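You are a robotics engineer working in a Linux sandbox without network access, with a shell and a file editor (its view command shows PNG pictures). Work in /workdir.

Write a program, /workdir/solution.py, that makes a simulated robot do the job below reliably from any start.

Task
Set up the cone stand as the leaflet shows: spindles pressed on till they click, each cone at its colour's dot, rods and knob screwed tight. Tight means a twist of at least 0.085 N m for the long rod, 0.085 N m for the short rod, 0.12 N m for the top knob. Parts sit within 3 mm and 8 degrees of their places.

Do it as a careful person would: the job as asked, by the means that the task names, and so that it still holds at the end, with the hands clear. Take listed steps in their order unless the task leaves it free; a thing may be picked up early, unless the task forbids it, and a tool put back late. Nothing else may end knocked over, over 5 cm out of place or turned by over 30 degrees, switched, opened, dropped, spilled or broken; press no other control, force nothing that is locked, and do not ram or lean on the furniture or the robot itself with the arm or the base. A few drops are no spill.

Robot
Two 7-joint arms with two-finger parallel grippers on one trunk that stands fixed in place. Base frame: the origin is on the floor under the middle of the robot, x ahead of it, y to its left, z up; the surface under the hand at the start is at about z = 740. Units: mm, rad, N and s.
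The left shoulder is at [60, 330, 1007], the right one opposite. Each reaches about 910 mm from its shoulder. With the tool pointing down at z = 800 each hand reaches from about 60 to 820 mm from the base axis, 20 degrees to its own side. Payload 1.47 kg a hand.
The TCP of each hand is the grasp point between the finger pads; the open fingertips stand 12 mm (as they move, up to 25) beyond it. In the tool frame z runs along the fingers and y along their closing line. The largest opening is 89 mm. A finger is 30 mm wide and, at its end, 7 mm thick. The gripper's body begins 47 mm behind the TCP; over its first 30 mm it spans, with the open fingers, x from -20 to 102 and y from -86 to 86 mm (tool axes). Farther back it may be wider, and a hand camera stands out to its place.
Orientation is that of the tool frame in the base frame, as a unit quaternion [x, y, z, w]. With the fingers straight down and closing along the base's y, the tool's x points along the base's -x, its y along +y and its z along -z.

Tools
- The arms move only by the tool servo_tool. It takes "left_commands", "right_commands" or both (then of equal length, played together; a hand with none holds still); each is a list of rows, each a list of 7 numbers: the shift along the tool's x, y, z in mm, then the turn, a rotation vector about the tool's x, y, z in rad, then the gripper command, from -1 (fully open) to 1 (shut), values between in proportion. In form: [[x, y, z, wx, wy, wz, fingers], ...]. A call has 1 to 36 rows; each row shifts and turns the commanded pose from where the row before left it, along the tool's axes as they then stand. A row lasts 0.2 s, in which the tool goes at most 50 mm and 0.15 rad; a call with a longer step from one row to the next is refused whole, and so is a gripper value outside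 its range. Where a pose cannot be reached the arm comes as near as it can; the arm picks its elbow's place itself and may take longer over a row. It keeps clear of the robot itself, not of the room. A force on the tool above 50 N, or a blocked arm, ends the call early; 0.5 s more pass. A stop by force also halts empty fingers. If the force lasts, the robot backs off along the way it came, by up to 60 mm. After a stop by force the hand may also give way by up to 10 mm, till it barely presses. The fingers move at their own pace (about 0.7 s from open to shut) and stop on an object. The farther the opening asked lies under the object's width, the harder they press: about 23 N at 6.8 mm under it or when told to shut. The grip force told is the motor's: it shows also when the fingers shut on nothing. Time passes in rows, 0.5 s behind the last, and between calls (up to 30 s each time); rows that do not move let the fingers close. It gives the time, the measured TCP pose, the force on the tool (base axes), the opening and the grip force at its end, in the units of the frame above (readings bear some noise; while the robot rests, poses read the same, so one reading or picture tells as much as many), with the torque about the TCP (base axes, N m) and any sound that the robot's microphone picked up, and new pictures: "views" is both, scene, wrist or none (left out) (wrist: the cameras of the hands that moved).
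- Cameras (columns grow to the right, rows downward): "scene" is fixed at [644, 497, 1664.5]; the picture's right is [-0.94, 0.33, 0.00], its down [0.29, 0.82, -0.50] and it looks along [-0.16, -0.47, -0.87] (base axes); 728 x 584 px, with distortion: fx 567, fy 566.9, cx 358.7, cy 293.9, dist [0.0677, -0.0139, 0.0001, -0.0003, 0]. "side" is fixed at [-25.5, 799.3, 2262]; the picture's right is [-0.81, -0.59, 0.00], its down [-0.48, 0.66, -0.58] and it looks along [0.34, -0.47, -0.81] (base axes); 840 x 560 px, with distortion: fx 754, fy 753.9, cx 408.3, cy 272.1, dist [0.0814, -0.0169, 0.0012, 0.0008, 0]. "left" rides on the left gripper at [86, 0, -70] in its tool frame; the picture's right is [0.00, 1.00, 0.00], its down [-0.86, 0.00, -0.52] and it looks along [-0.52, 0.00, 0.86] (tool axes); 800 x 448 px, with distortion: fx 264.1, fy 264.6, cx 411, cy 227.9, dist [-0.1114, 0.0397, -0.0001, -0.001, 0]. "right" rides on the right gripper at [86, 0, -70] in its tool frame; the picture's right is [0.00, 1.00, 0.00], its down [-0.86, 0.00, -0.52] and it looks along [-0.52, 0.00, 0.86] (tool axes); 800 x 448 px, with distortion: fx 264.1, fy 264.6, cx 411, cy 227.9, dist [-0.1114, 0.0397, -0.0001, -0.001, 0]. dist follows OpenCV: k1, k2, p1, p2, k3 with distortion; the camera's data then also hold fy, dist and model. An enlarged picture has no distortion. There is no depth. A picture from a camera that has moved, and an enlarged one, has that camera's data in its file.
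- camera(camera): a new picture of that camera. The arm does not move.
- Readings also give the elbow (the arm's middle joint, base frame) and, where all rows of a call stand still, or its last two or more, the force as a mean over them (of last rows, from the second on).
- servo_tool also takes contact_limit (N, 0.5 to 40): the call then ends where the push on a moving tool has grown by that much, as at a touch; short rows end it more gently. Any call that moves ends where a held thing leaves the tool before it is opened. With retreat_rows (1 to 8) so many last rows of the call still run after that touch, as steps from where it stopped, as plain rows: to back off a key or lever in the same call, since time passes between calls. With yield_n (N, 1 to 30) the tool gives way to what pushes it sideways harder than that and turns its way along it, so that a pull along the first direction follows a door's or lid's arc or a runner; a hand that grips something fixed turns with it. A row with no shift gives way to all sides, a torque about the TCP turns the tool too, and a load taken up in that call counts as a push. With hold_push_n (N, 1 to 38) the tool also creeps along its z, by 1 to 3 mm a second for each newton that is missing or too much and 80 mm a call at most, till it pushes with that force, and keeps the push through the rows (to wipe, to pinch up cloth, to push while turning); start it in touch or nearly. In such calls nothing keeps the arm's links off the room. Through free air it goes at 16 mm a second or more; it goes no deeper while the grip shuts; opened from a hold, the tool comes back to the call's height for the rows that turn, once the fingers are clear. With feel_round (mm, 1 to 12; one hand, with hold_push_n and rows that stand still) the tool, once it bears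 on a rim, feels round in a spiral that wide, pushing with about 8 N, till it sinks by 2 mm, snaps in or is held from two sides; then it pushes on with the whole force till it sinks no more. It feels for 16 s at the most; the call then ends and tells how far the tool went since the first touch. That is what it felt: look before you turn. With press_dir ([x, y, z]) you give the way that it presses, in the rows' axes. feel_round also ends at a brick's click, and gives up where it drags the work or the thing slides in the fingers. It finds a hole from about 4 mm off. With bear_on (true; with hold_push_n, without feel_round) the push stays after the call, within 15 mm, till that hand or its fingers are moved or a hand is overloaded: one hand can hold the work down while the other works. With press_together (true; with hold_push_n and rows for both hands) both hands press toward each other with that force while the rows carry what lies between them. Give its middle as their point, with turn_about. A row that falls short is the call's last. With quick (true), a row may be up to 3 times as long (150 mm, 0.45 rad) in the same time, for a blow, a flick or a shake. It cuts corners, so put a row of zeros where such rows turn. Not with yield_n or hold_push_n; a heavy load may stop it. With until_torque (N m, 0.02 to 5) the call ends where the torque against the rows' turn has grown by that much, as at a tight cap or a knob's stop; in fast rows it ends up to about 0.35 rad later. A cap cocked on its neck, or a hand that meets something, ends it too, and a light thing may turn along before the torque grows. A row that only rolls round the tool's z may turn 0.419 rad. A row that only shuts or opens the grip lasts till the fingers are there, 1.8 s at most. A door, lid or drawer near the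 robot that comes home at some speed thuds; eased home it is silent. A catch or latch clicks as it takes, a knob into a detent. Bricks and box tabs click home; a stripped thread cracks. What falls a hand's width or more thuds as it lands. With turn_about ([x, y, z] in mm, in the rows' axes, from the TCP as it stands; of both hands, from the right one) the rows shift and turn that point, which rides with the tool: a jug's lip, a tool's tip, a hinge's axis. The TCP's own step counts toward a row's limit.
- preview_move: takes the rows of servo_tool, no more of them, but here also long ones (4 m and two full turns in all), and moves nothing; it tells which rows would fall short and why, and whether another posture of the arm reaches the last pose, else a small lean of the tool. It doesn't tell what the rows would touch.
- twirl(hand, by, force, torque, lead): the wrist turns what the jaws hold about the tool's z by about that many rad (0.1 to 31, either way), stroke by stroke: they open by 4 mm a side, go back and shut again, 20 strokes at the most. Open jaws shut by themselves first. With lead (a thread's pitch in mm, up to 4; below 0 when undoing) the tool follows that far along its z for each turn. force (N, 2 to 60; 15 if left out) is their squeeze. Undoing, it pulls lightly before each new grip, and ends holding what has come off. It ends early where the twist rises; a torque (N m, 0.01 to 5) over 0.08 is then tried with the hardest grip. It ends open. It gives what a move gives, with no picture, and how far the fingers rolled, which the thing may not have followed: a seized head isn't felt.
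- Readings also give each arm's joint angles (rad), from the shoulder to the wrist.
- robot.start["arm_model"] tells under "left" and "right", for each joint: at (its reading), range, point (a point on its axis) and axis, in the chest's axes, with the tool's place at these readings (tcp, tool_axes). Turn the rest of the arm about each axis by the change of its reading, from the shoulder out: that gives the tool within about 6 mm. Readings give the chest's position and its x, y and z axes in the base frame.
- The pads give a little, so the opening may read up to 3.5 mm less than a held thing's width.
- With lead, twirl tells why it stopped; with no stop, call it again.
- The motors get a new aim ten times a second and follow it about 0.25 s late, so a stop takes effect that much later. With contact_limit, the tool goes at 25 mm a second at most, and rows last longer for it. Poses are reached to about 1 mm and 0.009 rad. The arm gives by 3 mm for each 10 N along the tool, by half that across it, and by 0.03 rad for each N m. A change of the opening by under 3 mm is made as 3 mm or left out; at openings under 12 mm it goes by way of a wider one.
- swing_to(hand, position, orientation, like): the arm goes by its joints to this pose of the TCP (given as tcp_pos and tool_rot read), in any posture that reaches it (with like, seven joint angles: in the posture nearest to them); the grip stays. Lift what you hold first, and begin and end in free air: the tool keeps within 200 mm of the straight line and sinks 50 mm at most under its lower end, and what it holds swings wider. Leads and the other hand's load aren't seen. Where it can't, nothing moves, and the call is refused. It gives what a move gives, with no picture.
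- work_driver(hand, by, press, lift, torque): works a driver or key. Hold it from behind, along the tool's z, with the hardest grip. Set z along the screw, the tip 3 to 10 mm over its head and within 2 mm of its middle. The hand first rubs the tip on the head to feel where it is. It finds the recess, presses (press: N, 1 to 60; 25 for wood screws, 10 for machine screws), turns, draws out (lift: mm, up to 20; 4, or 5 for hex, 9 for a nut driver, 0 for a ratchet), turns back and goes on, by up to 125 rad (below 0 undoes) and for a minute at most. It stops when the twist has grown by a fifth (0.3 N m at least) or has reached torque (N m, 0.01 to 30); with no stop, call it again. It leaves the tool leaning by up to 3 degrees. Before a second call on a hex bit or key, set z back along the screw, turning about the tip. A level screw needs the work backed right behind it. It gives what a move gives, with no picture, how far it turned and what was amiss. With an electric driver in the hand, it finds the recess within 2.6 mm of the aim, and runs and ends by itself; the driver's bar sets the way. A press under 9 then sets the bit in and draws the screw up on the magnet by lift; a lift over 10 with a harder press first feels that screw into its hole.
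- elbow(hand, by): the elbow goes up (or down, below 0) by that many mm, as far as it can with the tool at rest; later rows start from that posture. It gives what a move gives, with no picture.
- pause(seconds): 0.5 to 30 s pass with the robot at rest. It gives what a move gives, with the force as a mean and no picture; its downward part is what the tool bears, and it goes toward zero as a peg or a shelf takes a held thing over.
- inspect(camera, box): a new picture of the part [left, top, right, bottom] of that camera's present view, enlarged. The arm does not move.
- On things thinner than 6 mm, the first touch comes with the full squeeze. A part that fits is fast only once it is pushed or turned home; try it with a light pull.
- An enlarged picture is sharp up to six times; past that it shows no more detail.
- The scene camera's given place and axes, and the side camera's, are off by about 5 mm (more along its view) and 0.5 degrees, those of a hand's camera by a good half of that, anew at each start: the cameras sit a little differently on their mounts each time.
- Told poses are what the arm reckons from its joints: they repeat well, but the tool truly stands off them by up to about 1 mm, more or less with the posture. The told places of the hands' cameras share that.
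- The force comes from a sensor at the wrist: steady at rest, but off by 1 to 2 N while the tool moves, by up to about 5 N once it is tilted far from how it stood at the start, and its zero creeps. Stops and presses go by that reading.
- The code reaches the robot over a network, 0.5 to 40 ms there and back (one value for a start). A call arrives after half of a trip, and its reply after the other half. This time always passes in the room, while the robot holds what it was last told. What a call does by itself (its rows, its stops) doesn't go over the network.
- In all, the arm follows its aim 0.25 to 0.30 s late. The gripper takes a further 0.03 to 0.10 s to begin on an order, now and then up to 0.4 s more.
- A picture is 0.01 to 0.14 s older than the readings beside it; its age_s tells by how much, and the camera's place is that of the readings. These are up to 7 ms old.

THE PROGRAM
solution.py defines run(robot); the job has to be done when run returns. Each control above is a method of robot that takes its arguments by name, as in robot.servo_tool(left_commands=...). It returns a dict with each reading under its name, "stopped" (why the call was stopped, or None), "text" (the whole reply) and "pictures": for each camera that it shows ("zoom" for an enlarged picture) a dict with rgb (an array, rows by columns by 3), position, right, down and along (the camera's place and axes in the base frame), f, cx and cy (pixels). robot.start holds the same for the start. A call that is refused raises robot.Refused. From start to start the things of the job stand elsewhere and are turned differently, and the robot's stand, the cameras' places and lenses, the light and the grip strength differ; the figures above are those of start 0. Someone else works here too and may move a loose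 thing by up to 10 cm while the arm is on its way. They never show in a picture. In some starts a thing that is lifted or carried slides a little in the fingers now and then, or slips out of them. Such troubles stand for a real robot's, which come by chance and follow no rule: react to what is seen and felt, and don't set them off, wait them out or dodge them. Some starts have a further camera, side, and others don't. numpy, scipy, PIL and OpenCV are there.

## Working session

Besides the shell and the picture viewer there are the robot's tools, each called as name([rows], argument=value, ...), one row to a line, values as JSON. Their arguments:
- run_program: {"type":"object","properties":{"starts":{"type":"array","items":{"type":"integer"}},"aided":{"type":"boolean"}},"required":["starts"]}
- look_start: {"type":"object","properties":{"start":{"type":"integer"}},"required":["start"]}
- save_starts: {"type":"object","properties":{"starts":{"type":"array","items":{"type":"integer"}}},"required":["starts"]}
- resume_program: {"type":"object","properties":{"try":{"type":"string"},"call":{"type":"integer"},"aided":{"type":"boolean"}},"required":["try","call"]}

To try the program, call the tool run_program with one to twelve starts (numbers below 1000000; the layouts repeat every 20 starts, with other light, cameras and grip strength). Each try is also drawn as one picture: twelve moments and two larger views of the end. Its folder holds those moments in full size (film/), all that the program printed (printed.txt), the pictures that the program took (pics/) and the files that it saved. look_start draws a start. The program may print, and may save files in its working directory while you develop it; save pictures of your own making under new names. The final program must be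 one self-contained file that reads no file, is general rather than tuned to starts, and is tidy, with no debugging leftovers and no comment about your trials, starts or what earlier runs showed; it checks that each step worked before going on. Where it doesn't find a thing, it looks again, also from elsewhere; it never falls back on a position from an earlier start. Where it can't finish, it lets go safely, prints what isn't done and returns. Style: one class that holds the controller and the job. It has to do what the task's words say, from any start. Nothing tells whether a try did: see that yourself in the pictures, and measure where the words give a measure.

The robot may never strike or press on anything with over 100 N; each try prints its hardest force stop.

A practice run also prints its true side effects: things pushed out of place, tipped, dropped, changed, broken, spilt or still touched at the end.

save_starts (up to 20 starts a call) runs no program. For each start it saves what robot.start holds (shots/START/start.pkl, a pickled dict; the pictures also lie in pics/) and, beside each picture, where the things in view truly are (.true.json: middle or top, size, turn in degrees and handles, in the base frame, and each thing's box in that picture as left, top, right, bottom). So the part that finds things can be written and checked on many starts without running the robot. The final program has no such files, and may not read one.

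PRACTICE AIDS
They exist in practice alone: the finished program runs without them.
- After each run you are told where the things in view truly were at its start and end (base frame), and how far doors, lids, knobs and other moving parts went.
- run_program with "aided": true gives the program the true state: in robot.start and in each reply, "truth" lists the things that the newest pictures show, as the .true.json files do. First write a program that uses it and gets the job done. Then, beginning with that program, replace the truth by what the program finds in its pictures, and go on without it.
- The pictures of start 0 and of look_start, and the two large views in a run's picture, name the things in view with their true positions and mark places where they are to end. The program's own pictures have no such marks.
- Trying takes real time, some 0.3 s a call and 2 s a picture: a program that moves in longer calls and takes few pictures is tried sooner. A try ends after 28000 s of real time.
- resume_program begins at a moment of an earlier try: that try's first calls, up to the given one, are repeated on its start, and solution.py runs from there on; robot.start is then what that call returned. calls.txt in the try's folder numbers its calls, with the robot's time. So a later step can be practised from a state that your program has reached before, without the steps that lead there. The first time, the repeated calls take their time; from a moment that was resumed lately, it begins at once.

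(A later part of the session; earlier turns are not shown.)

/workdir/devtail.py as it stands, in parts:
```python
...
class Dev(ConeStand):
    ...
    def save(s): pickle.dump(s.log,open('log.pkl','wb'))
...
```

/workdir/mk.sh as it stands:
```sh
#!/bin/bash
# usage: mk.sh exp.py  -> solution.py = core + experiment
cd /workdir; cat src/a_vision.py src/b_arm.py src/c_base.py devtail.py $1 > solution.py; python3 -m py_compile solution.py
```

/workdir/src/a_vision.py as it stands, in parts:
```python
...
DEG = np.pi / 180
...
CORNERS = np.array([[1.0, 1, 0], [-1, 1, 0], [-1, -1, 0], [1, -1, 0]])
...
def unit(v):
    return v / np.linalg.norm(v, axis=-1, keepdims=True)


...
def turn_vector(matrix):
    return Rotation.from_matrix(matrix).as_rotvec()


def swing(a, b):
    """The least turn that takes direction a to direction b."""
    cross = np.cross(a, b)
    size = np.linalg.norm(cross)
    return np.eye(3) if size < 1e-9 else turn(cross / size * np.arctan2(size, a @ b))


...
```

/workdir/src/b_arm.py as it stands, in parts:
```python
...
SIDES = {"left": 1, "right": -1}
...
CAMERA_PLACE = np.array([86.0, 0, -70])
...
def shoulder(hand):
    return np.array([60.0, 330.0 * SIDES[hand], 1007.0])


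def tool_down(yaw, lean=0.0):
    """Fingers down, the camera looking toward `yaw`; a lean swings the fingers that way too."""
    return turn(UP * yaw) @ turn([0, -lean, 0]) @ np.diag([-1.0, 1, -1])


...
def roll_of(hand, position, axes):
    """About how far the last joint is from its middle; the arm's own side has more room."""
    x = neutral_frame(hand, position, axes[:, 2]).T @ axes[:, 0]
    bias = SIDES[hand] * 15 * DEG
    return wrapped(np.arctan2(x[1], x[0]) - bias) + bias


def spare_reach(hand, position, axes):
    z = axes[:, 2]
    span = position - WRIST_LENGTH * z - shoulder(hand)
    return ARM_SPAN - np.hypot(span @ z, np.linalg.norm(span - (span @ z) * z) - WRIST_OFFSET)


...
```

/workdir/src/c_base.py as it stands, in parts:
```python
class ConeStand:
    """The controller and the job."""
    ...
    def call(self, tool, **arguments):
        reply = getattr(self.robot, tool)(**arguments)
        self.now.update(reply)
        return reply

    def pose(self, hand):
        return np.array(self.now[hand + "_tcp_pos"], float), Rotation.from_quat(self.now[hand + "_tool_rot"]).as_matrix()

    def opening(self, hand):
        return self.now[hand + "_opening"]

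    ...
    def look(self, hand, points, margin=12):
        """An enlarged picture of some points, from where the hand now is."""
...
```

run_program(starts=[0,2,3,4,5,6,7,8,9,12], aided=true)

```text
start 0: the program ran to its end; ended at 74 s after 61 calls; force stops 0; side effects: none; picture: runs/016_start0/film.png
truly, at the start (base frame, mm): cone stand base middle [599.0, -34.0, 752.0], turned -95.0 degrees; cone pad middle [455.0, 362.0, 750.0], turned -90.0 degrees; cone holder middle [546.0, 343.0, 763.0], turned -60.0 degrees; yellow thread cone middle [594.0, -368.0, 793.0], turned -83.0 degrees; cone pad middle [455.0, 284.0, 750.0], turned -90.0 degrees; cone holder middle [527.0, 237.0, 763.0], turned 81.0 degrees; red thread cone middle [702.0, -190.0, 787.0], turned 34.0 degrees; cone pad middle [455.0, 206.0, 750.0], turned -90.0 degrees; cone holder middle [716.0, 301.0, 757.0], turned -12.0 degrees; green thread cone middle [614.0, -452.0, 793.0], turned 95.0 degrees; cone pad middle [455.0, 128.0, 750.0], turned -90.0 degrees; cone holder middle [562.0, 114.0, 763.0], turned 15.0 degrees; blue thread cone middle [819.0, -307.0, 787.0], turned 77.0 degrees; thread guide ring middle [454.0, -416.0, 755.0], turned -83.0 degrees; cone spindle middle [605.0, 362.0, 775.0], turned -90.0 degrees; cone spindle middle [635.0, 233.0, 753.0], turned -164.0 degrees
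truly, at the end (base frame, mm): cone stand base middle [599.0, -34.0, 752.0], turned -95.0 degrees; cone pad middle [455.0, 362.0, 750.0], turned -90.0 degrees; cone holder middle [546.0, 343.0, 763.0], turned -60.0 degrees; yellow thread cone middle [594.0, -368.0, 793.0], turned -83.0 degrees; cone pad middle [455.0, 284.0, 750.0], turned -90.0 degrees; cone holder middle [527.0, 237.0, 763.0], turned 81.0 degrees; red thread cone middle [702.0, -190.0, 787.0], turned 34.0 degrees; cone pad middle [455.0, 206.0, 750.0], turned -90.0 degrees; cone holder middle [716.0, 301.0, 757.0], turned -12.0 degrees; green thread cone middle [614.0, -452.0, 793.0], turned 95.0 degrees; cone pad middle [455.0, 128.0, 750.0], turned -90.0 degrees; cone holder middle [562.0, 114.0, 763.0], turned 15.0 degrees; blue thread cone middle [819.0, -307.0, 787.0], turned 77.0 degrees; thread guide ring middle [454.0, -416.0, 755.0], turned -83.0 degrees; cone spindle middle [605.0, 362.0, 775.0], turned -90.0 degrees; cone spindle middle [635.0, 233.0, 753.0], turned -164.0 degrees

start 2: the program ran to its end; ended at 76 s after 61 calls; force stops 0; side effects: none; picture: runs/016_start2/film.png
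truly, at the start (base frame, mm): cone stand base middle [597.0, -41.0, 752.0], turned -95.0 degrees; cone pad middle [455.0, 362.0, 750.0], turned -90.0 degrees; cone holder middle [535.0, 362.0, 763.0], turned -90.0 degrees; yellow thread cone middle [605.0, -338.0, 793.0], turned -18.0 degrees; cone pad middle [455.0, 284.0, 750.0], turned -90.0 degrees; cone holder middle [564.0, 307.0, 763.0], turned -171.0 degrees; red thread cone middle [571.0, -211.0, 793.0], turned 40.0 degrees; cone pad middle [455.0, 206.0, 750.0], turned -90.0 degrees; cone holder middle [701.0, 209.0, 757.0], turned 9.0 degrees; green thread cone middle [617.0, -432.0, 793.0], turned -90.0 degrees; cone pad middle [455.0, 128.0, 750.0], turned -90.0 degrees; cone holder middle [521.0, 151.0, 763.0], turned -35.0 degrees; blue thread cone middle [706.0, -220.0, 787.0], turned -30.0 degrees; thread guide ring middle [472.0, -385.0, 755.0], turned -90.0 degrees; cone spindle middle [605.0, 362.0, 775.0], turned -90.0 degrees; cone spindle middle [637.0, 254.0, 754.0], turned 12.0 degrees
truly, at the end (base frame, mm): cone stand base middle [597.0, -41.0, 752.0], turned -95.0 degrees; cone pad middle [455.0, 362.0, 750.0], turned -90.0 degrees; cone holder middle [535.0, 362.0, 763.0], turned -90.0 degrees; yellow thread cone middle [605.0, -338.0, 793.0], turned -18.0 degrees; cone pad middle [455.0, 284.0, 750.0], turned -90.0 degrees; cone holder middle [564.0, 307.0, 763.0], turned -171.0 degrees; red thread cone middle [571.0, -211.0, 793.0], turned 40.0 degrees; cone pad middle [455.0, 206.0, 750.0], turned -90.0 degrees; cone holder middle [701.0, 209.0, 757.0], turned 9.0 degrees; green thread cone middle [617.0, -432.0, 793.0], turned -90.0 degrees; cone pad middle [455.0, 128.0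, 750.0], turned -90.0 degrees; cone holder middle [521.0, 151.0, 763.0], turned -35.0 degrees; blue thread cone middle [706.0, -220.0, 787.0], turned -30.0 degrees; thread guide ring middle [472.0, -385.0, 755.0], turned -90.0 degrees; cone spindle middle [605.0, 362.0, 775.0], turned -90.0 degrees; cone spindle middle [637.0, 254.0, 754.0], turned 12.0 degrees

start 3: the program ran to its end; ended at 85 s after 62 calls; force stops 0; side effects: pressed on wallx- with the arm or base; picture: runs/016_start3/film.png
truly, at the start (base frame, mm): cone stand base middle [603.0, 76.0, 752.0], turned -89.0 degrees; cone pad middle [445.0, 471.0, 750.0], turned -90.0 degrees; cone holder middle [508.0, 456.0, 763.0], turned 23.0 degrees; yellow thread cone middle [576.0, -260.0, 793.0], turned -98.0 degrees; cone pad middle [445.0, 393.0, 750.0], turned -90.0 degrees; cone holder middle [519.0, 290.0, 763.0], turned 165.0 degrees; red thread cone middle [694.0, -83.0, 787.0], turned 32.0 degrees; cone pad middle [445.0, 315.0, 750.0], turned -90.0 degrees; cone holder middle [608.0, 356.0, 763.0], turned -17.0 degrees; green thread cone middle [566.0, -338.0, 793.0], turned -98.0 degrees; cone pad middle [444.0, 237.0, 750.0], turned -90.0 degrees; cone holder middle [509.0, 216.0, 763.0], turned 157.0 degrees; blue thread cone middle [758.0, -251.0, 787.0], turned -78.0 degrees; thread guide ring middle [428.0, -272.0, 755.0], turned -98.0 degrees; cone spindle middle [555.0, 477.0, 752.0], turned -49.0 degrees; cone spindle middle [614.0, 427.0, 752.0], turned -40.0 degrees
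truly, at the end (base frame, mm): cone stand base middle [603.0, 76.0, 752.0], turned -89.0 degrees; cone pad middle [445.0, 471.0, 750.0], turned -90.0 degrees; cone holder middle [508.0, 456.0, 763.0], turned 23.0 degrees; yellow thread cone middle [576.0, -260.0, 793.0], turned -98.0 degrees; cone pad middle [445.0, 393.0, 750.0], turned -90.0 degrees; cone holder middle [519.0, 290.0, 763.0], turned 165.0 degrees; red thread cone middle [694.0, -83.0, 787.0], turned 32.0 degrees; cone pad middle [445.0, 315.0, 750.0], turned -90.0 degrees; cone holder middle [608.0, 356.0, 763.0], turned -17.0 degrees; green thread cone middle [566.0, -338.0, 793.0], turned -98.0 degrees; cone pad middle [444.0, 237.0, 750.0], turned -90.0 degrees; cone holder middle [509.0, 216.0, 763.0], turned 157.0 degrees; blue thread cone middle [758.0, -251.0, 787.0], turned -78.0 degrees; thread guide ring middle [428.0, -272.0, 755.0], turned -98.0 degrees; cone spindle middle [555.0, 477.0, 752.0], turned -49.0 degrees; cone spindle middle [614.0, 427.0, 752.0], turned -40.0 degrees

start 4: the program ran to its end; ended at 74 s after 61 calls; force stops 0; side effects: none; picture: runs/016_start4/film.png
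truly, at the start (base frame, mm): cone stand base middle [507.0, 65.0, 752.0], turned -90.0 degrees; cone pad middle [355.0, 462.0, 750.0], turned -90.0 degrees; cone holder middle [435.0, 462.0, 763.0], turned -90.0 degrees; yellow thread cone middle [502.0, -267.0, 793.0], turned -91.0 degrees; cone pad middle [355.0, 384.0, 750.0], turned -90.0 degrees; cone holder middle [590.0, 378.0, 757.0], turned 30.0 degrees; red thread cone middle [504.0, -111.0, 793.0], turned -91.0 degrees; cone pad middle [355.0, 306.0, 750.0], turned -90.0 degrees; cone holder middle [456.0, 310.0, 763.0], turned 83.0 degrees; green thread cone middle [501.0, -345.0, 793.0], turned -91.0 degrees; cone pad middle [355.0, 228.0, 750.0], turned -90.0 degrees; cone holder middle [423.0, 209.0, 763.0], turned 162.0 degrees; blue thread cone middle [643.0, -160.0, 787.0], turned 129.0 degrees; thread guide ring middle [356.0, -309.0, 755.0], turned -116.0 degrees; cone spindle middle [505.0, 462.0, 775.0], turned -90.0 degrees; cone spindle middle [435.0, 372.0, 752.0], turned 85.0 degrees
truly, at the end (base frame, mm): cone stand base middle [507.0, 65.0, 752.0], turned -90.0 degrees; cone pad middle [355.0, 462.0, 750.0], turned -90.0 degrees; cone holder middle [435.0, 462.0, 763.0], turned -90.0 degrees; yellow thread cone middle [502.0, -267.0, 793.0], turned -91.0 degrees; cone pad middle [355.0, 384.0, 750.0], turned -90.0 degrees; cone holder middle [590.0, 378.0, 757.0], turned 30.0 degrees; red thread cone middle [504.0, -111.0, 793.0], turned -91.0 degrees; cone pad middle [355.0, 306.0, 750.0], turned -90.0 degrees; cone holder middle [456.0, 310.0, 763.0], turned 83.0 degrees; green thread cone middle [501.0, -345.0, 793.0], turned -91.0 degrees; cone pad middle [355.0, 228.0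, 750.0], turned -90.0 degrees; cone holder middle [423.0, 209.0, 763.0], turned 162.0 degrees; blue thread cone middle [643.0, -160.0, 787.0], turned 129.0 degrees; thread guide ring middle [356.0, -309.0, 755.0], turned -116.0 degrees; cone spindle middle [505.0, 462.0, 775.0], turned -90.0 degrees; cone spindle middle [435.0, 372.0, 752.0], turned 85.0 degrees

start 5: the program ran to its end; ended at 71 s after 61 calls; force stops 0; side effects: none; picture: runs/016_start5/film.png
truly, at the start (base frame, mm): cone stand base middle [508.0, 6.0, 752.0], turned -90.0 degrees; cone pad middle [332.0, 421.0, 750.0], turned -94.0 degrees; cone holder middle [412.0, 416.0, 763.0], turned -94.0 degrees; yellow thread cone middle [517.0, -304.0, 793.0], turned -90.0 degrees; cone pad middle [327.0, 344.0, 750.0], turned -94.0 degrees; cone holder middle [581.0, 377.0, 757.0], turned -138.0 degrees; red thread cone middle [622.0, -175.0, 787.0], turned -23.0 degrees; cone pad middle [321.0, 266.0, 750.0], turned -94.0 degrees; cone holder middle [398.0, 334.0, 763.0], turned -8.0 degrees; green thread cone middle [517.0, -382.0, 793.0], turned -90.0 degrees; cone pad middle [305.0, 186.0, 750.0], turned 54.0 degrees; cone holder middle [382.0, 199.0, 763.0], turned -53.0 degrees; blue thread cone middle [495.0, -231.0, 793.0], turned 5.0 degrees; thread guide ring middle [393.0, -348.0, 755.0], turned 80.0 degrees; cone spindle middle [482.0, 411.0, 775.0], turned -94.0 degrees; cone spindle middle [621.0, 298.0, 746.0], turned 91.0 degrees
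truly, at the end (base frame, mm): cone stand base middle [508.0, 6.0, 752.0], turned -90.0 degrees; cone pad middle [332.0, 421.0, 750.0], turned -94.0 degrees; cone holder middle [412.0, 416.0, 763.0], turned -94.0 degrees; yellow thread cone middle [517.0, -304.0, 793.0], turned -90.0 degrees; cone pad middle [327.0, 344.0, 750.0], turned -94.0 degrees; cone holder middle [581.0, 377.0, 757.0], turned -138.0 degrees; red thread cone middle [622.0, -175.0, 787.0], turned -23.0 degrees; cone pad middle [321.0, 266.0, 750.0], turned -94.0 degrees; cone holder middle [398.0, 334.0, 763.0], turned -8.0 degrees; green thread cone middle [517.0, -382.0, 793.0], turned -90.0 degrees; cone pad middle [305.0, 186.0, 750.0], turned 54.0 degrees; cone holder middle [382.0, 199.0, 763.0], turned -53.0 degrees; blue thread cone middle [495.0, -231.0, 793.0], turned 5.0 degrees; thread guide ring middle [393.0, -348.0, 755.0], turned 80.0 degrees; cone spindle middle [482.0, 411.0, 775.0], turned -94.0 degrees; cone spindle middle [621.0, 298.0, 746.0], turned 91.0 degrees

start 6: the program ran to its end; ended at 76 s after 61 calls; force stops 0; side effects: none; picture: runs/016_start6/film.png
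truly, at the start (base frame, mm): cone stand base middle [606.0, -35.0, 752.0], turned -87.0 degrees; cone pad middle [455.0, 362.0, 750.0], turned -90.0 degrees; cone holder middle [535.0, 362.0, 763.0], turned -90.0 degrees; yellow thread cone middle [700.0, -362.0, 787.0], turned -101.0 degrees; cone pad middle [455.0, 284.0, 750.0], turned -90.0 degrees; cone holder middle [534.0, 261.0, 763.0], turned 42.0 degrees; red thread cone middle [601.0, -199.0, 793.0], turned -89.0 degrees; cone pad middle [455.0, 206.0, 750.0], turned -90.0 degrees; cone holder middle [535.0, 206.0, 763.0], turned -90.0 degrees; green thread cone middle [606.0, -432.0, 793.0], turned -89.0 degrees; cone pad middle [455.0, 128.0, 750.0], turned -90.0 degrees; cone holder middle [535.0, 128.0, 763.0], turned -90.0 degrees; blue thread cone middle [697.0, -273.0, 787.0], turned -51.0 degrees; thread guide ring middle [447.0, -397.0, 755.0], turned -39.0 degrees; cone spindle middle [574.0, 370.0, 752.0], turned 30.0 degrees; cone spindle middle [590.0, 309.0, 752.0], turned -84.0 degrees
truly, at the end (base frame, mm): cone stand base middle [606.0, -35.0, 752.0], turned -87.0 degrees; cone pad middle [455.0, 362.0, 750.0], turned -90.0 degrees; cone holder middle [535.0, 362.0, 763.0], turned -90.0 degrees; yellow thread cone middle [700.0, -362.0, 787.0], turned -101.0 degrees; cone pad middle [455.0, 284.0, 750.0], turned -90.0 degrees; cone holder middle [534.0, 261.0, 763.0], turned 42.0 degrees; red thread cone middle [601.0, -199.0, 793.0], turned -89.0 degrees; cone pad middle [455.0, 206.0, 750.0], turned -90.0 degrees; cone holder middle [535.0, 206.0, 763.0], turned -90.0 degrees; green thread cone middle [606.0, -432.0, 793.0], turned -89.0 degrees; cone pad middle [455.0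, 128.0, 750.0], turned -90.0 degrees; cone holder middle [535.0, 128.0, 763.0], turned -90.0 degrees; blue thread cone middle [697.0, -273.0, 787.0], turned -51.0 degrees; thread guide ring middle [447.0, -397.0, 755.0], turned -39.0 degrees; cone spindle middle [574.0, 370.0, 752.0], turned 30.0 degrees; cone spindle middle [590.0, 309.0, 752.0], turned -84.0 degrees

start 7: the program ran to its end; ended at 75 s after 61 calls; force stops 0; side effects: none; picture: runs/016_start7/film.png
truly, at the start (base frame, mm): cone stand base middle [607.0, -135.0, 752.0], turned -90.0 degrees; cone pad middle [450.0, 272.0, 750.0], turned -93.0 degrees; cone holder middle [530.0, 268.0, 763.0], turned -93.0 degrees; yellow thread cone middle [730.0, -431.0, 787.0], turned -12.0 degrees; cone pad middle [447.0, 194.0, 750.0], turned -93.0 degrees; cone holder middle [691.0, 224.0, 757.0], turned -24.0 degrees; red thread cone middle [706.0, -300.0, 787.0], turned 178.0 degrees; cone pad middle [443.0, 116.0, 750.0], turned -93.0 degrees; cone holder middle [697.0, 157.0, 757.0], turned -166.0 degrees; green thread cone middle [612.0, -530.0, 793.0], turned -90.0 degrees; cone pad middle [439.0, 38.0, 750.0], turned -93.0 degrees; cone holder middle [519.0, 34.0, 763.0], turned -93.0 degrees; blue thread cone middle [621.0, -350.0, 793.0], turned -10.0 degrees; thread guide ring middle [467.0, -482.0, 755.0], turned -90.0 degrees; cone spindle middle [600.0, 265.0, 775.0], turned -93.0 degrees; cone spindle middle [577.0, 209.0, 752.0], turned 111.0 degrees
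truly, at the end (base frame, mm): cone stand base middle [607.0, -135.0, 752.0], turned -90.0 degrees; cone pad middle [450.0, 272.0, 750.0], turned -93.0 degrees; cone holder middle [530.0, 268.0, 763.0], turned -93.0 degrees; yellow thread cone middle [730.0, -431.0, 787.0], turned -12.0 degrees; cone pad middle [447.0, 194.0, 750.0], turned -93.0 degrees; cone holder middle [691.0, 224.0, 757.0], turned -24.0 degrees; red thread cone middle [706.0, -300.0, 787.0], turned 178.0 degrees; cone pad middle [443.0, 116.0, 750.0], turned -93.0 degrees; cone holder middle [697.0, 157.0, 757.0], turned -166.0 degrees; green thread cone middle [612.0, -530.0, 793.0], turned -90.0 degrees; cone pad middle [439.0, 38.0, 750.0], turned -93.0 degrees; cone holder middle [519.0, 34.0, 763.0], turned -93.0 degrees; blue thread cone middle [621.0, -350.0, 793.0], turned -10.0 degrees; thread guide ring middle [467.0, -482.0, 755.0], turned -90.0 degrees; cone spindle middle [600.0, 265.0, 775.0], turned -93.0 degrees; cone spindle middle [577.0, 209.0, 752.0], turned 111.0 degrees

start 8: the program ran to its end; ended at 75 s after 61 calls; force stops 0; side effects: none; picture: runs/016_start8/film.png
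truly, at the start (base frame, mm): cone stand base middle [596.0, -135.0, 752.0], turned -89.0 degrees; cone pad middle [444.0, 278.0, 750.0], turned -96.0 degrees; cone holder middle [551.0, 259.0, 763.0], turned 102.0 degrees; yellow thread cone middle [618.0, -463.0, 793.0], turned -83.0 degrees; cone pad middle [436.0, 200.0, 750.0], turned -96.0 degrees; cone holder middle [694.0, 240.0, 757.0], turned -78.0 degrees; red thread cone middle [600.0, -308.0, 793.0], turned -83.0 degrees; cone pad middle [427.0, 123.0, 750.0], turned -96.0 degrees; cone holder middle [587.0, 180.0, 763.0], turned -171.0 degrees; green thread cone middle [627.0, -541.0, 793.0], turned -83.0 degrees; cone pad middle [419.0, 45.0, 750.0], turned -96.0 degrees; cone holder middle [516.0, 19.0, 763.0], turned 45.0 degrees; blue thread cone middle [609.0, -386.0, 793.0], turned -83.0 degrees; thread guide ring middle [478.0, -511.0, 755.0], turned -83.0 degrees; cone spindle middle [613.0, 260.0, 752.0], turned -161.0 degrees; cone spindle middle [514.0, 189.0, 752.0], turned 165.0 degrees
truly, at the end (base frame, mm): cone stand base middle [596.0, -135.0, 752.0], turned -89.0 degrees; cone pad middle [444.0, 278.0, 750.0], turned -96.0 degrees; cone holder middle [551.0, 259.0, 763.0], turned 102.0 degrees; yellow thread cone middle [618.0, -463.0, 793.0], turned -83.0 degrees; cone pad middle [436.0, 200.0, 750.0], turned -96.0 degrees; cone holder middle [694.0, 240.0, 757.0], turned -78.0 degrees; red thread cone middle [600.0, -308.0, 793.0], turned -83.0 degrees; cone pad middle [427.0, 123.0, 750.0], turned -96.0 degrees; cone holder middle [587.0, 180.0, 763.0], turned -171.0 degrees; green thread cone middle [627.0, -541.0, 793.0], turned -83.0 degrees; cone pad middle [419.0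, 45.0, 750.0], turned -96.0 degrees; cone holder middle [516.0, 19.0, 763.0], turned 45.0 degrees; blue thread cone middle [609.0, -386.0, 793.0], turned -83.0 degrees; thread guide ring middle [478.0, -511.0, 755.0], turned -83.0 degrees; cone spindle middle [613.0, 260.0, 752.0], turned -161.0 degrees; cone spindle middle [514.0, 189.0, 752.0], turned 165.0 degrees

start 9: the program ran to its end; ended at 73 s after 61 calls; force stops 0; side effects: none; picture: runs/016_start9/film.png
truly, at the start (base frame, mm): cone stand base middle [507.0, 15.0, 752.0], turned -90.0 degrees; cone pad middle [355.0, 412.0, 750.0], turned -90.0 degrees; cone holder middle [435.0, 412.0, 763.0], turned -90.0 degrees; yellow thread cone middle [493.0, -311.0, 793.0], turned -85.0 degrees; cone pad middle [355.0, 334.0, 750.0], turned -90.0 degrees; cone holder middle [435.0, 334.0, 763.0], turned -90.0 degrees; red thread cone middle [598.0, -136.0, 787.0], turned -106.0 degrees; cone pad middle [355.0, 256.0, 750.0], turned -90.0 degrees; cone holder middle [602.0, 270.0, 757.0], turned -106.0 degrees; green thread cone middle [500.0, -388.0, 793.0], turned -85.0 degrees; cone pad middle [355.0, 178.0, 750.0], turned -90.0 degrees; cone holder middle [449.0, 218.0, 763.0], turned -141.0 degrees; blue thread cone middle [485.0, -233.0, 793.0], turned -85.0 degrees; thread guide ring middle [351.0, -355.0, 755.0], turned -85.0 degrees; cone spindle middle [495.0, 419.0, 752.0], turned 104.0 degrees; cone spindle middle [485.0, 372.0, 752.0], turned 157.0 degrees
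truly, at the end (base frame, mm): cone stand base middle [507.0, 15.0, 752.0], turned -90.0 degrees; cone pad middle [355.0, 412.0, 750.0], turned -90.0 degrees; cone holder middle [435.0, 412.0, 763.0], turned -90.0 degrees; yellow thread cone middle [493.0, -311.0, 793.0], turned -85.0 degrees; cone pad middle [355.0, 334.0, 750.0], turned -90.0 degrees; cone holder middle [435.0, 334.0, 763.0], turned -90.0 degrees; red thread cone middle [598.0, -136.0, 787.0], turned -106.0 degrees; cone pad middle [355.0, 256.0, 750.0], turned -90.0 degrees; cone holder middle [602.0, 270.0, 757.0], turned -106.0 degrees; green thread cone middle [500.0, -388.0, 793.0], turned -85.0 degrees; cone pad middle [355.0, 178.0, 750.0], turned -90.0 degrees; cone holder middle [449.0, 218.0, 763.0], turned -141.0 degrees; blue thread cone middle [485.0, -233.0, 793.0], turned -85.0 degrees; thread guide ring middle [351.0, -355.0, 755.0], turned -85.0 degrees; cone spindle middle [495.0, 419.0, 752.0], turned 104.0 degrees; cone spindle middle [485.0, 372.0, 752.0], turned 157.0 degrees

start 12: the program ran to its end; ended at 75 s after 61 calls; force stops 0; side effects: none; picture: runs/016_start12/film.png
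truly, at the start (base frame, mm): cone stand base middle [659.0, -87.0, 752.0], turned -93.0 degrees; cone pad middle [494.0, 309.0, 750.0], turned -88.0 degrees; cone holder middle [574.0, 312.0, 763.0], turned -88.0 degrees; yellow thread cone middle [797.0, -404.0, 787.0], turned 168.0 degrees; cone pad middle [497.0, 231.0, 750.0], turned -88.0 degrees; cone holder middle [743.0, 264.0, 757.0], turned 70.0 degrees; red thread cone middle [629.0, -251.0, 793.0], turned 36.0 degrees; cone pad middle [499.0, 153.0, 750.0], turned -88.0 degrees; cone holder middle [568.0, 264.0, 763.0], turned 95.0 degrees; green thread cone middle [656.0, -497.0, 793.0], turned -92.0 degrees; cone pad middle [501.0, 75.0, 750.0], turned -88.0 degrees; cone holder middle [604.0, 88.0, 763.0], turned 46.0 degrees; blue thread cone middle [728.0, -313.0, 787.0], turned 133.0 degrees; thread guide ring middle [513.0, -445.0, 755.0], turned -92.0 degrees; cone spindle middle [644.0, 314.0, 775.0], turned -88.0 degrees; cone spindle middle [741.0, 178.0, 746.0], turned -19.0 degrees
truly, at the end (base frame, mm): cone stand base middle [659.0, -87.0, 752.0], turned -93.0 degrees; cone pad middle [494.0, 309.0, 750.0], turned -88.0 degrees; cone holder middle [574.0, 312.0, 763.0], turned -88.0 degrees; yellow thread cone middle [797.0, -404.0, 787.0], turned 168.0 degrees; cone pad middle [497.0, 231.0, 750.0], turned -88.0 degrees; cone holder middle [743.0, 264.0, 757.0], turned 70.0 degrees; red thread cone middle [629.0, -251.0, 793.0], turned 36.0 degrees; cone pad middle [499.0, 153.0, 750.0], turned -88.0 degrees; cone holder middle [568.0, 264.0, 763.0], turned 95.0 degrees; green thread cone middle [656.0, -497.0, 793.0], turned -92.0 degrees; cone pad middle [501.0, 75.0, 750.0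], turned -88.0 degrees; cone holder middle [604.0, 88.0, 763.0], turned 46.0 degrees; blue thread cone middle [728.0, -313.0, 787.0], turned 133.0 degrees; thread guide ring middle [513.0, -445.0, 755.0], turned -92.0 degrees; cone spindle middle [644.0, 314.0, 775.0], turned -88.0 degrees; cone spindle middle [741.0, 178.0, 746.0], turned -19.0 degrees
```

```bash
cd /workdir; ls runs; cat runs/*/moves.txt | awk '$2>1.5'
```

```text
002_start1
003_start1
004_start1
005_start1
006_start1
007_start1
008_start1
009_start1
010_start1
011_start1
012_start1
013_start1
014_start1
015_start12
015_start14
016_start0
016_start12
016_start2
016_start3
016_start4
016_start5
016_start6
016_start7
016_start8
016_start9
  off 1.7 j [1.161, 0.515, -0.866, 1.581, 0.333, 0.967, 0.258] elbow [166.0, 187.1, 1244.9] roll -0.43
  off 246.6 j [0.796, -0.883, -0.288, 2.583, -0.281, 1.368, -0.19] elbow [-65.0, -478.9, 1232.1] roll -2.12
  off 95.6 j [1.189, -0.728, -0.557, 2.555, -0.564, 1.121, 0.897] elbow [25.9, -489.9, 1255.1] roll 0.19
  off 144.9 j [1.112, -0.747, -0.494, 2.58, -0.522, 1.133, 0.845] elbow [9.0, -489.2, 1254.1] roll 0.18
  off 2.0 j [1.262, -0.637, -0.246, 2.527, -0.281, 1.185, 1.161] elbow [32.1, -461.1, 1272.9] roll 0.9
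  off 337.2 j [1.239, -0.84, -0.29, 2.613, -0.325, 1.299, 0.798] elbow [13.9, -508.9, 1240.0] roll -2.12
  off 164.1 j [0.857, -1.319, -0.421, 2.759, -0.494, 1.571, 0.661] elbow [-102.0, -550.0, 1125.9] roll 0.76
  off 166.8 j [0.812, -1.307, -0.407, 2.754, -0.476, 1.573, 0.567] elbow [-111.0, -540.1, 1129.9] roll -2.12
  off 41.0 j [3.061, -1.211, -1.587, 1.187, -1.3, 1.691, -0.747] elbow [338.0, 300.0, 1110.1] roll 1.01
  off 169.5 j [0.883, -1.3, -0.368, 2.681, -0.396, 1.679, -0.106] elbow [-96.1, -550.0, 1132.9] roll -2.12
```

```bash
cd /workdir; for f in runs/016*/moves.txt; do awk -v f=$f '$2>2.5{print f,NR,$0}' $f; done | cut -c6-; echo; cat runs/016_start3/moves.txt | cut -c1-130; grep -n "stop\|reach\|block" runs/016_start3/calls.txt | head
```

```text
016_start3/moves.txt 32   off 246.6 j [0.796, -0.883, -0.288, 2.583, -0.281, 1.368, -0.19] elbow [-65.0, -478.9, 1232.1] roll -2.12
016_start4/moves.txt 29   off 95.6 j [1.189, -0.728, -0.557, 2.555, -0.564, 1.121, 0.897] elbow [25.9, -489.9, 1255.1] roll 0.19
016_start4/moves.txt 30   off 144.9 j [1.112, -0.747, -0.494, 2.58, -0.522, 1.133, 0.845] elbow [9.0, -489.2, 1254.1] roll 0.18
016_start4/moves.txt 32   off 337.2 j [1.239, -0.84, -0.29, 2.613, -0.325, 1.299, 0.798] elbow [13.9, -508.9, 1240.0] roll -2.12
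016_start5/moves.txt 31   off 164.1 j [0.857, -1.319, -0.421, 2.759, -0.494, 1.571, 0.661] elbow [-102.0, -550.0, 1125.9] roll 0.76
016_start5/moves.txt 32   off 166.8 j [0.812, -1.307, -0.407, 2.754, -0.476, 1.573, 0.567] elbow [-111.0, -540.1, 1129.9] roll -2.12
016_start6/moves.txt 5   off 41.0 j [3.061, -1.211, -1.587, 1.187, -1.3, 1.691, -0.747] elbow [338.0, 300.0, 1110.1] roll 1.01
016_start9/moves.txt 32   off 169.5 j [0.883, -1.3, -0.368, 2.681, -0.396, 1.679, -0.106] elbow [-96.1, -550.0, 1132.9] roll -2.12

  off 1.4 j [-0.325, -0.993, -0.241, 2.548, -0.195, 1.573, -1.854] elbow [-150.0, -272.1, 1210.0] roll -2.12
  off 0.3 j [-0.405, 0.417, 1.192, 1.525, -0.337, 1.372, -2.379] elbow [205.1, 339.0, 1267.0] roll 2.6
  off 0.5 j [-0.805, -0.012, 1.281, 2.206, -0.131, 0.593, -2.271] elbow [104.0, 302.9, 1299.9] roll 2.38
  off 0.2 j [-0.44, 0.731, 0.908, 1.517, -0.272, 1.138, -1.861] elbow [277.1, 386.1, 1202.9] roll 1.92
  off 0.6 j [0.164, 0.569, 0.616, 1.419, -0.59, 1.367, -0.724] elbow [247.0, 268.1, 1230.8] roll 1.14
  off 1.1 j [0.082, 0.464, 0.452, 1.597, -0.215, 1.141, 0.586] elbow [231.1, 293.0, 1248.1] roll -0.45
  off 0.4 j [-0.003, -0.028, 0.401, 2.517, -1.086, 0.091, 1.51] elbow [100.0, 310.0, 1301.1] roll -0.58
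  off 0.8 j [0.072, 0.197, 0.246, 1.92, 0.239, 0.859, 1.768] elbow [166.1, 310.0, 1284.1] roll -1.98
  off 0.8 j [0.007, 0.108, 0.215, 2.135, -0.386, 0.365, 0.534] elbow [141.8, 318.1, 1293.0] roll -0.23
  off 0.5 j [-0.284, 0.08, 0.134, 2.18, 0.229, 0.323, -0.353] elbow [134.1, 344.0, 1294.9] roll 0.16
  off 0.5 j [-0.309, 0.005, 0.087, 2.077, 0.086, 0.785, -0.267] elbow [113.1, 342.0, 1300.0] roll 0.2
  off 0.6 j [-0.087, 0.005, 0.305, 2.079, -0.086, 0.789, 0.269] elbow [113.0, 319.1, 1300.1] roll -0.2
  off 0.3 j [-0.122, -0.353, 0.415, 2.372, 0.098, 0.883, 0.234] elbow [7.1, 302.1, 1298.8] roll -0.3
  off 0.8 j [-0.257, -0.358, 0.019, 2.405, 0.079, 0.88, -0.279] elbow [9.1, 316.0, 1300.0] roll 0.21
  off 0.2 j [-0.33, -0.665, -0.035, 2.574, 0.023, 1.108, -0.372] elbow [-71.9, 287.1, 1270.1] roll 0.35
  off 0.3 j [-0.103, -0.723, 0.384, 2.566, 0.248, 1.143, 0.115] elbow [-94.1, 293.9, 1258.8] roll -0.34
  off 0.4 j [0.073, -1.108, -0.438, 2.527, -0.391, 1.672, -1.567] elbow [-179.0, 370.0, 1179.9] roll 2.12
  off 0.5 j [0.442, 0.288, 0.314, 1.833, -0.379, 0.745, -1.874] elbow [172.2, -259.0, 1274.1] roll -2.16
  off 0.5 j [0.229, 0.752, 0.339, 1.223, 0.087, 1.154, -1.859] elbow [286.1, -260.1, 1187.0] roll -1.71
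  off 1.0 j [0.764, 0.717, 0.035, 1.108, -0.284, 1.314, -0.761] elbow [225.9, -167.9, 1192.8] roll -0.96
  off 0.7 j [0.731, 0.761, -0.133, 1.07, 0.094, 1.321, 0.613] elbow [243.1, -175.1, 1183.0] roll 0.66
  off 0.8 j [1.278, 0.251, -0.553, 2.203, -0.757, 0.25, 1.515] elbow [119.9, -227.1, 1279.9] roll 0.82
  off 0.6 j [0.862, 0.421, -0.377, 1.635, 0.424, 0.918, 1.908] elbow [180.9, -218.2, 1254.9] roll 2.21
  off 0.9 j [0.855, 0.298, -0.394, 1.892, -0.337, 0.489, 0.764] elbow [161.9, -242.8, 1273.1] roll 0.47
  off 0.7 j [0.543, 0.079, -0.428, 2.199, -0.112, 0.3, 0.22] elbow [131.7, -312.1, 1294.9] roll 0.12
  off 0.5 j [0.522, -0.03, -0.422, 2.117, -0.058, 0.773, 0.138] elbow [105.1, -328.8, 1301.0] roll 0.09
  off 0.4 j [0.785, 0.188, -0.307, 1.854, -0.094, 0.862, 0.546] elbow [144.8, -268.1, 1285.0] roll 0.46
  off 0.4 j [0.874, -0.073, -0.218, 2.115, -0.185, 0.932, 0.752] elbow [88.0, -315.0, 1302.8] roll 0.6
  off 0.3 j [0.686, -0.417, -0.459, 2.41, -0.297, 0.913, 0.405] elbow [15.9, -396.0, 1294.0] roll 0.17
  off 0.4 j [0.616, -0.787, -0.356, 2.608, -0.319, 1.176, 0.449] elbow [-70.0, -445.0, 1249.0] roll 0.16
  off 0.8 j [0.824, -0.353, -0.059, 2.344, -0.129, 1.058, 0.822] elbow [27.2, -369.9, 1300.1] roll 0.72
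  off 246.6 j [0.796, -0.883, -0.288, 2.583, -0.281, 1.368, -0.19] elbow [-65.0, -478.9, 1232.1] roll -2.12
```

View /workdir/runs/016_start3/film.png

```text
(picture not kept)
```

```bash
cd /workdir; cat > e4.py <<'E'
SIGHT = np.array([-np.sin(16*DEG), 0, np.cos(16*DEG)])
def vantage(hand, target, eye, yaw):
    out=(eye-shoulder(hand))*[1,1,0]; eye=eye+unit(out)*max(0,400-np.linalg.norm(out))
    while True:
        axes = tool_down(yaw); axes = swing(axes @ SIGHT, unit(target - eye)) @ axes
        position = eye - axes @ CAMERA_PLACE
        if spare_reach(hand, position, axes) > 20: return position, axes
        eye = eye - 15*unit(out)
def run(robot):
    d=Dev(robot); d.call=lambda *a,**k: ConeStand.call(d,*a,**k); f=open('moves.txt','w'); d.fix={h:np.zeros(6) for h in SIDES}; tags=[]
    def wide(h,tag):
        d.log.append((h,d.call('inspect',camera=h,box=[166.,0.,656.,274.4])['pictures']['zoom'],d.opening(h))); tags.append(tag)
    def go(h,p,R):
        j=np.array(d.now[h+'_joint angles']); w=p-247*R[:,2]-shoulder(h); t0=d.now['clock']; r0=time.time()
        like=[-SIDES[h]*np.arctan2(w[1],w[0]),j[1],0,j[3],0,j[5],-SIDES[h]*roll_of(h,p,R)]
        try: r=d.call('swing_to',hand=h,position=[float(x) for x in p],orientation=[float(x) for x in Rotation.from_matrix(R).as_quat()],like=[float(x) for x in like])
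        except robot.Refused as e: print('refused',e,file=f); return
        ex=[l for l in r['text'].split('\n') if l and not l.startswith(('left_','right_','clock','chest')) and 'joints allow' not in l]
        q,Q=d.pose(h); print('  off',round(np.linalg.norm(q-p),1),round(np.linalg.norm(turn_vector(Q.T@R)),3),'j',d.now[h+'_joint angles'],'elbow',d.now[h+'_elbow'],'like',np.round(like,2)[[0,6]],'dt',round(d.now['clock']-t0,1),round(time.time()-r0,1),ex,file=f,flush=True)
    park=lambda h: go(h,np.array([400.,370*SIDES[h],1060]),tool_down(np.pi))
    park('right')
    go('left',*vantage('left',np.array([560.,0,754]),np.array([540.,40,1130]),np.pi)); wide('left','first')
    c=np.array([e for e in robot.start['truth'] if 'base' in e['name']][0]['centre'],float); c[2]=754
    for h,s in SIDES.items():
        for dx,dy,yaw in((-170,0,20),(-20,20,50),(-30,-140,90),(70,0,180),(-80,40,180),(-30,150,270)):
            go(h,*vantage(h,c,c+[dx,dy*s,240],yaw*s*DEG)); d.look(h,[c+q*100 for q in CORNERS],0); tags.append('cal')
        for dx,ex,dy in((170,70,130),(170,70,340),(40,40,360),(40,40,150),(-90,-70,130),(-90,-70,340),(-220,-170,360),(-220,-170,150)):
            go(h,*vantage(h,c+[dx,dy*s,-10],c+[ex,dy*s,320],np.pi)); wide(h,'survey')
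        park(h)
    d.save(); pickle.dump((tags,robot.start['truth']),open('tags.pkl','wb'))
E
./mk.sh e4.py
```

```text
(no output)
```

run_program(starts=[4,10], aided=true)

```text
start 4: the program ran to its end; ended at 66 s after 61 calls; force stops 0; side effects: none; picture: runs/017_start4/film.png
truly, at the start (base frame, mm): cone stand base middle [507.0, 65.0, 752.0], turned -90.0 degrees; cone pad middle [355.0, 462.0, 750.0], turned -90.0 degrees; cone holder middle [435.0, 462.0, 763.0], turned -90.0 degrees; yellow thread cone middle [502.0, -267.0, 793.0], turned -91.0 degrees; cone pad middle [355.0, 384.0, 750.0], turned -90.0 degrees; cone holder middle [590.0, 378.0, 757.0], turned 30.0 degrees; red thread cone middle [504.0, -111.0, 793.0], turned -91.0 degrees; cone pad middle [355.0, 306.0, 750.0], turned -90.0 degrees; cone holder middle [456.0, 310.0, 763.0], turned 83.0 degrees; green thread cone middle [501.0, -345.0, 793.0], turned -91.0 degrees; cone pad middle [355.0, 228.0, 750.0], turned -90.0 degrees; cone holder middle [423.0, 209.0, 763.0], turned 162.0 degrees; blue thread cone middle [643.0, -160.0, 787.0], turned 129.0 degrees; thread guide ring middle [356.0, -309.0, 755.0], turned -116.0 degrees; cone spindle middle [505.0, 462.0, 775.0], turned -90.0 degrees; cone spindle middle [435.0, 372.0, 752.0], turned 85.0 degrees
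truly, at the end (base frame, mm): cone stand base middle [507.0, 65.0, 752.0], turned -90.0 degrees; cone pad middle [355.0, 462.0, 750.0], turned -90.0 degrees; cone holder middle [435.0, 462.0, 763.0], turned -90.0 degrees; yellow thread cone middle [502.0, -267.0, 793.0], turned -91.0 degrees; cone pad middle [355.0, 384.0, 750.0], turned -90.0 degrees; cone holder middle [590.0, 378.0, 757.0], turned 30.0 degrees; red thread cone middle [504.0, -111.0, 793.0], turned -91.0 degrees; cone pad middle [355.0, 306.0, 750.0], turned -90.0 degrees; cone holder middle [456.0, 310.0, 763.0], turned 83.0 degrees; green thread cone middle [501.0, -345.0, 793.0], turned -91.0 degrees; cone pad middle [355.0, 228.0, 750.0], turned -90.0 degrees; cone holder middle [423.0, 209.0, 763.0], turned 162.0 degrees; blue thread cone middle [643.0, -160.0, 787.0], turned 129.0 degrees; thread guide ring middle [356.0, -309.0, 755.0], turned -116.0 degrees; cone spindle middle [505.0, 462.0, 775.0], turned -90.0 degrees; cone spindle middle [435.0, 372.0, 752.0], turned 85.0 degrees

start 10: the program ran to its end; ended at 66 s after 61 calls; force stops 0; side effects: none; picture: runs/017_start10/film.png
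truly, at the start (base frame, mm): cone stand base middle [560.0, 10.0, 752.0], turned -97.0 degrees; cone pad middle [405.0, 412.0, 750.0], turned -90.0 degrees; cone holder middle [553.0, 424.0, 763.0], turned -45.0 degrees; yellow thread cone middle [735.0, -309.0, 787.0], turned 84.0 degrees; cone pad middle [405.0, 334.0, 750.0], turned -90.0 degrees; cone holder middle [572.0, 366.0, 763.0], turned -103.0 degrees; red thread cone middle [529.0, -177.0, 793.0], turned -93.0 degrees; cone pad middle [405.0, 256.0, 750.0], turned -90.0 degrees; cone holder middle [647.0, 356.0, 757.0], turned -61.0 degrees; green thread cone middle [516.0, -411.0, 793.0], turned -93.0 degrees; cone pad middle [405.0, 178.0, 750.0], turned -90.0 degrees; cone holder middle [485.0, 178.0, 763.0], turned -90.0 degrees; blue thread cone middle [627.0, -203.0, 787.0], turned -114.0 degrees; thread guide ring middle [373.0, -356.0, 755.0], turned -93.0 degrees; cone spindle middle [691.0, 420.0, 746.0], turned 123.0 degrees; cone spindle middle [670.0, 279.0, 746.0], turned 13.0 degrees
truly, at the end (base frame, mm): cone stand base middle [560.0, 10.0, 752.0], turned -97.0 degrees; cone pad middle [405.0, 412.0, 750.0], turned -90.0 degrees; cone holder middle [553.0, 424.0, 763.0], turned -45.0 degrees; yellow thread cone middle [735.0, -309.0, 787.0], turned 84.0 degrees; cone pad middle [405.0, 334.0, 750.0], turned -90.0 degrees; cone holder middle [572.0, 366.0, 763.0], turned -103.0 degrees; red thread cone middle [529.0, -177.0, 793.0], turned -93.0 degrees; cone pad middle [405.0, 256.0, 750.0], turned -90.0 degrees; cone holder middle [647.0, 356.0, 757.0], turned -61.0 degrees; green thread cone middle [516.0, -411.0, 793.0], turned -93.0 degrees; cone pad middle [405.0,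 178.0, 750.0], turned -90.0 degrees; cone holder middle [485.0, 178.0, 763.0], turned -90.0 degrees; blue thread cone middle [627.0, -203.0, 787.0], turned -114.0 degrees; thread guide ring middle [373.0, -356.0, 755.0], turned -93.0 degrees; cone spindle middle [691.0, 420.0, 746.0], turned 123.0 degrees; cone spindle middle [670.0, 279.0, 746.0], turned 13.0 degrees
```

```bash
cd /workdir; cat runs/017_start4/moves.txt | cut -c1-200
```

```text
  off 0.5 0.006 j [-0.099, -0.463, -0.014, 2.217, -0.005, 1.391, -0.108] elbow [-24.0, -322.0, 1293.0] like [-0.12 -0.12] dt 3.4 0.9 []
  off 0.5 0.005 j [0.08, -0.126, 0.555, 2.07, -0.066, 0.853, 0.707] elbow [64.9, 302.0, 1303.1] like [0.68 0.66] dt 4.5 1.2 []
  off 0.2 0.004 j [0.602, -0.178, 0.023, 2.374, -0.225, 0.675, -2.053] elbow [58.8, 329.0, 1305.0] like [ 0.66 -2.25] dt 3.8 0.9 []
  off 0.5 0.004 j [0.096, 0.244, 0.208, 1.951, 0.309, 0.99, -2.178] elbow [179.0, 308.1, 1279.0] like [ 0.26 -1.86] dt 1.4 0.4 []
  off 0.7 0.002 j [0.808, 0.257, -0.091, 1.78, -0.253, 1.203, -0.777] elbow [150.1, 243.0, 1276.9] like [ 0.74 -1.02] dt 2.4 0.6 []
  off 0.4 0.004 j [0.642, 0.164, -0.098, 1.969, 0.023, 1.016, 0.538] elbow [141.8, 275.0, 1288.1] like [0.55 0.55] dt 2.3 0.5 []
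  off 0.4 0.004 j [0.094, -0.333, 0.506, 2.796, -0.803, 0.087, 1.452] elbow [4.8, 310.1, 1298.8] like [0.82 0.74] dt 1.8 0.5 []
  off 0.4 0.004 j [0.963, -0.105, -0.559, 2.258, 0.225, 0.778, 1.859] elbow [90.9, 334.9, 1302.9] like [0.36 2.06] dt 2.0 0.5 []
  off 0.7 0.006 j [0.201, -0.18, 0.082, 2.452, -0.417, 0.339, 0.639] elbow [57.9, 326.1, 1304.9] like [0.37 0.3 ] dt 2.2 0.6 []
  off 0.5 0.002 j [-0.009, -0.236, -0.15, 2.524, 0.201, 0.29, -0.344] elbow [41.8, 337.9, 1303.9] like [-0.21 -0.17] dt 2.0 0.5 []
  off 0.3 0.003 j [-0.105, -0.321, -0.134, 2.407, 0.031, 0.78, -0.258] elbow [15.9, 332.0, 1301.0] like [-0.26 -0.23] dt 1.4 0.3 []
  off 0.6 0.003 j [0.248, -0.297, 0.047, 2.384, -0.098, 0.789, 0.358] elbow [25.1, 336.1, 1303.1] like [0.31 0.27] dt 1.6 0.4 []
  off 0.6 0.004 j [0.452, -0.641, 0.019, 2.608, -0.106, 0.977, 0.52] elbow [-59.9, 387.0, 1273.0] like [0.49 0.43] dt 1.1 0.3 []
  off 0.3 0.002 j [-0.232, -0.644, -0.033, 2.587, 0.037, 1.035, -0.272] elbow [-71.2, 300.9, 1272.8] like [-0.28 -0.24] dt 1.7 0.5 []
  off 0.4 0.002 j [-0.379, -0.431, -0.037, 2.283, 0.012, 1.463, -0.389] elbow [-10.1, 304.2, 1294.9] like [-0.43 -0.38] dt 1.3 0.4 []
  off 0.3 0.005 j [0.48, -0.431, 0.023, 2.292, -0.024, 1.442, 0.478] elbow [-7.0, 362.8, 1295.1] like [0.51 0.45] dt 1.9 0.5 []
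  off 0.6 0.003 j [-0.106, -0.463, -0.009, 2.213, -0.002, 1.393, -0.117] elbow [-22.9, 322.0, 1293.0] like [-0.12 -0.12] dt 1.6 0.4 []
  off 0.6 0.006 j [0.497, 0.04, 0.344, 2.135, -0.335, 0.695, -1.785] elbow [105.0, -285.0, 1298.1] like [ 0.88 -2.06] dt 2.6 0.7 []
  off 0.7 0.004 j [0.215, 0.414, 0.347, 1.751, 0.204, 0.946, -1.89] elbow [215.0, -278.0, 1256.0] like [ 0.48 -1.66] dt 1.4 0.4 []
  off 0.6 0.003 j [0.983, 0.609, -0.143, 1.251, -0.162, 1.405, -0.7] elbow [183.0, -159.1, 1216.9] like [ 0.89 -0.86] dt 2.2 0.6 []
  off 0.7 0.002 j [0.895, 0.424, -0.188, 1.609, 0.091, 1.119, 0.684] elbow [171.9, -205.0, 1252.9] like [0.74 0.74] dt 2.3 0.6 []
  off 0.7 0.007 j [1.442, 0.021, -0.559, 2.41, -1.066, 0.393, 1.874] elbow [94.1, -283.0, 1298.9] like [1.05 0.94] dt 2.1 0.6 []
  off 0.9 0.003 j [0.569, 0.113, 0.07, 2.039, 0.216, 0.747, 2.096] elbow [129.9, -280.9, 1292.0] like [0.61 2.28] dt 2.3 0.6 []
  off 0.6 0.004 j [0.524, 0.007, 0.037, 2.21, -0.628, 0.511, 1.045] elbow [106.0, -301.0, 1300.1] like [0.65 0.54] dt 1.9 0.5 []
  off 1.0 0.005 j [0.155, -0.244, -0.045, 2.532, -0.232, 0.291, 0.311] elbow [41.0, -335.1, 1304.0] like [0.16 0.13] dt 1.6 0.4 []
  off 0.8 0.003 j [0.079, -0.354, 0.012, 2.436, -0.03, 0.78, 0.112] elbow [8.1, -332.9, 1300.1] like [0.1  0.09] dt 1.4 0.4 []
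  off 0.4 0.007 j [0.447, -0.105, 0.126, 2.185, -0.18, 0.836, 0.677] elbow [76.0, -315.1, 1304.0] like [0.6  0.53] dt 2.2 0.6 []
  off 0.4 0.004 j [0.742, -0.34, 0.038, 2.372, -0.173, 0.96, 0.871] elbow [22.9, -361.1, 1301.0] like [0.81 0.72] dt 1.9 0.5 []
  off 0.9 0.003 j [0.183, -0.642, 0.014, 2.578, -0.035, 1.051, 0.208] elbow [-71.9, -353.9, 1272.9] like [0.21 0.18] dt 1.6 0.5 []
  off 0.7 0.003 j [0.147, -0.429, 0.016, 2.271, -0.005, 1.499, 0.15] elbow [-14.0, -340.2, 1295.1] like [0.16 0.14] dt 2.1 0.5 []
  off 0.5 0.004 j [0.864, -0.459, 0.054, 2.386, -0.066, 1.223, 0.923] elbow [4.0, -391.0, 1293.1] like [0.93 0.86] dt 1.8 0.5 []
  off 1.1 0.006 j [-0.112, -0.464, -0.003, 2.217, -0.005, 1.393, -0.119] elbow [-24.0, -320.9, 1292.1] like [-0.12 -0.12] dt 2.1 0.6 []
```

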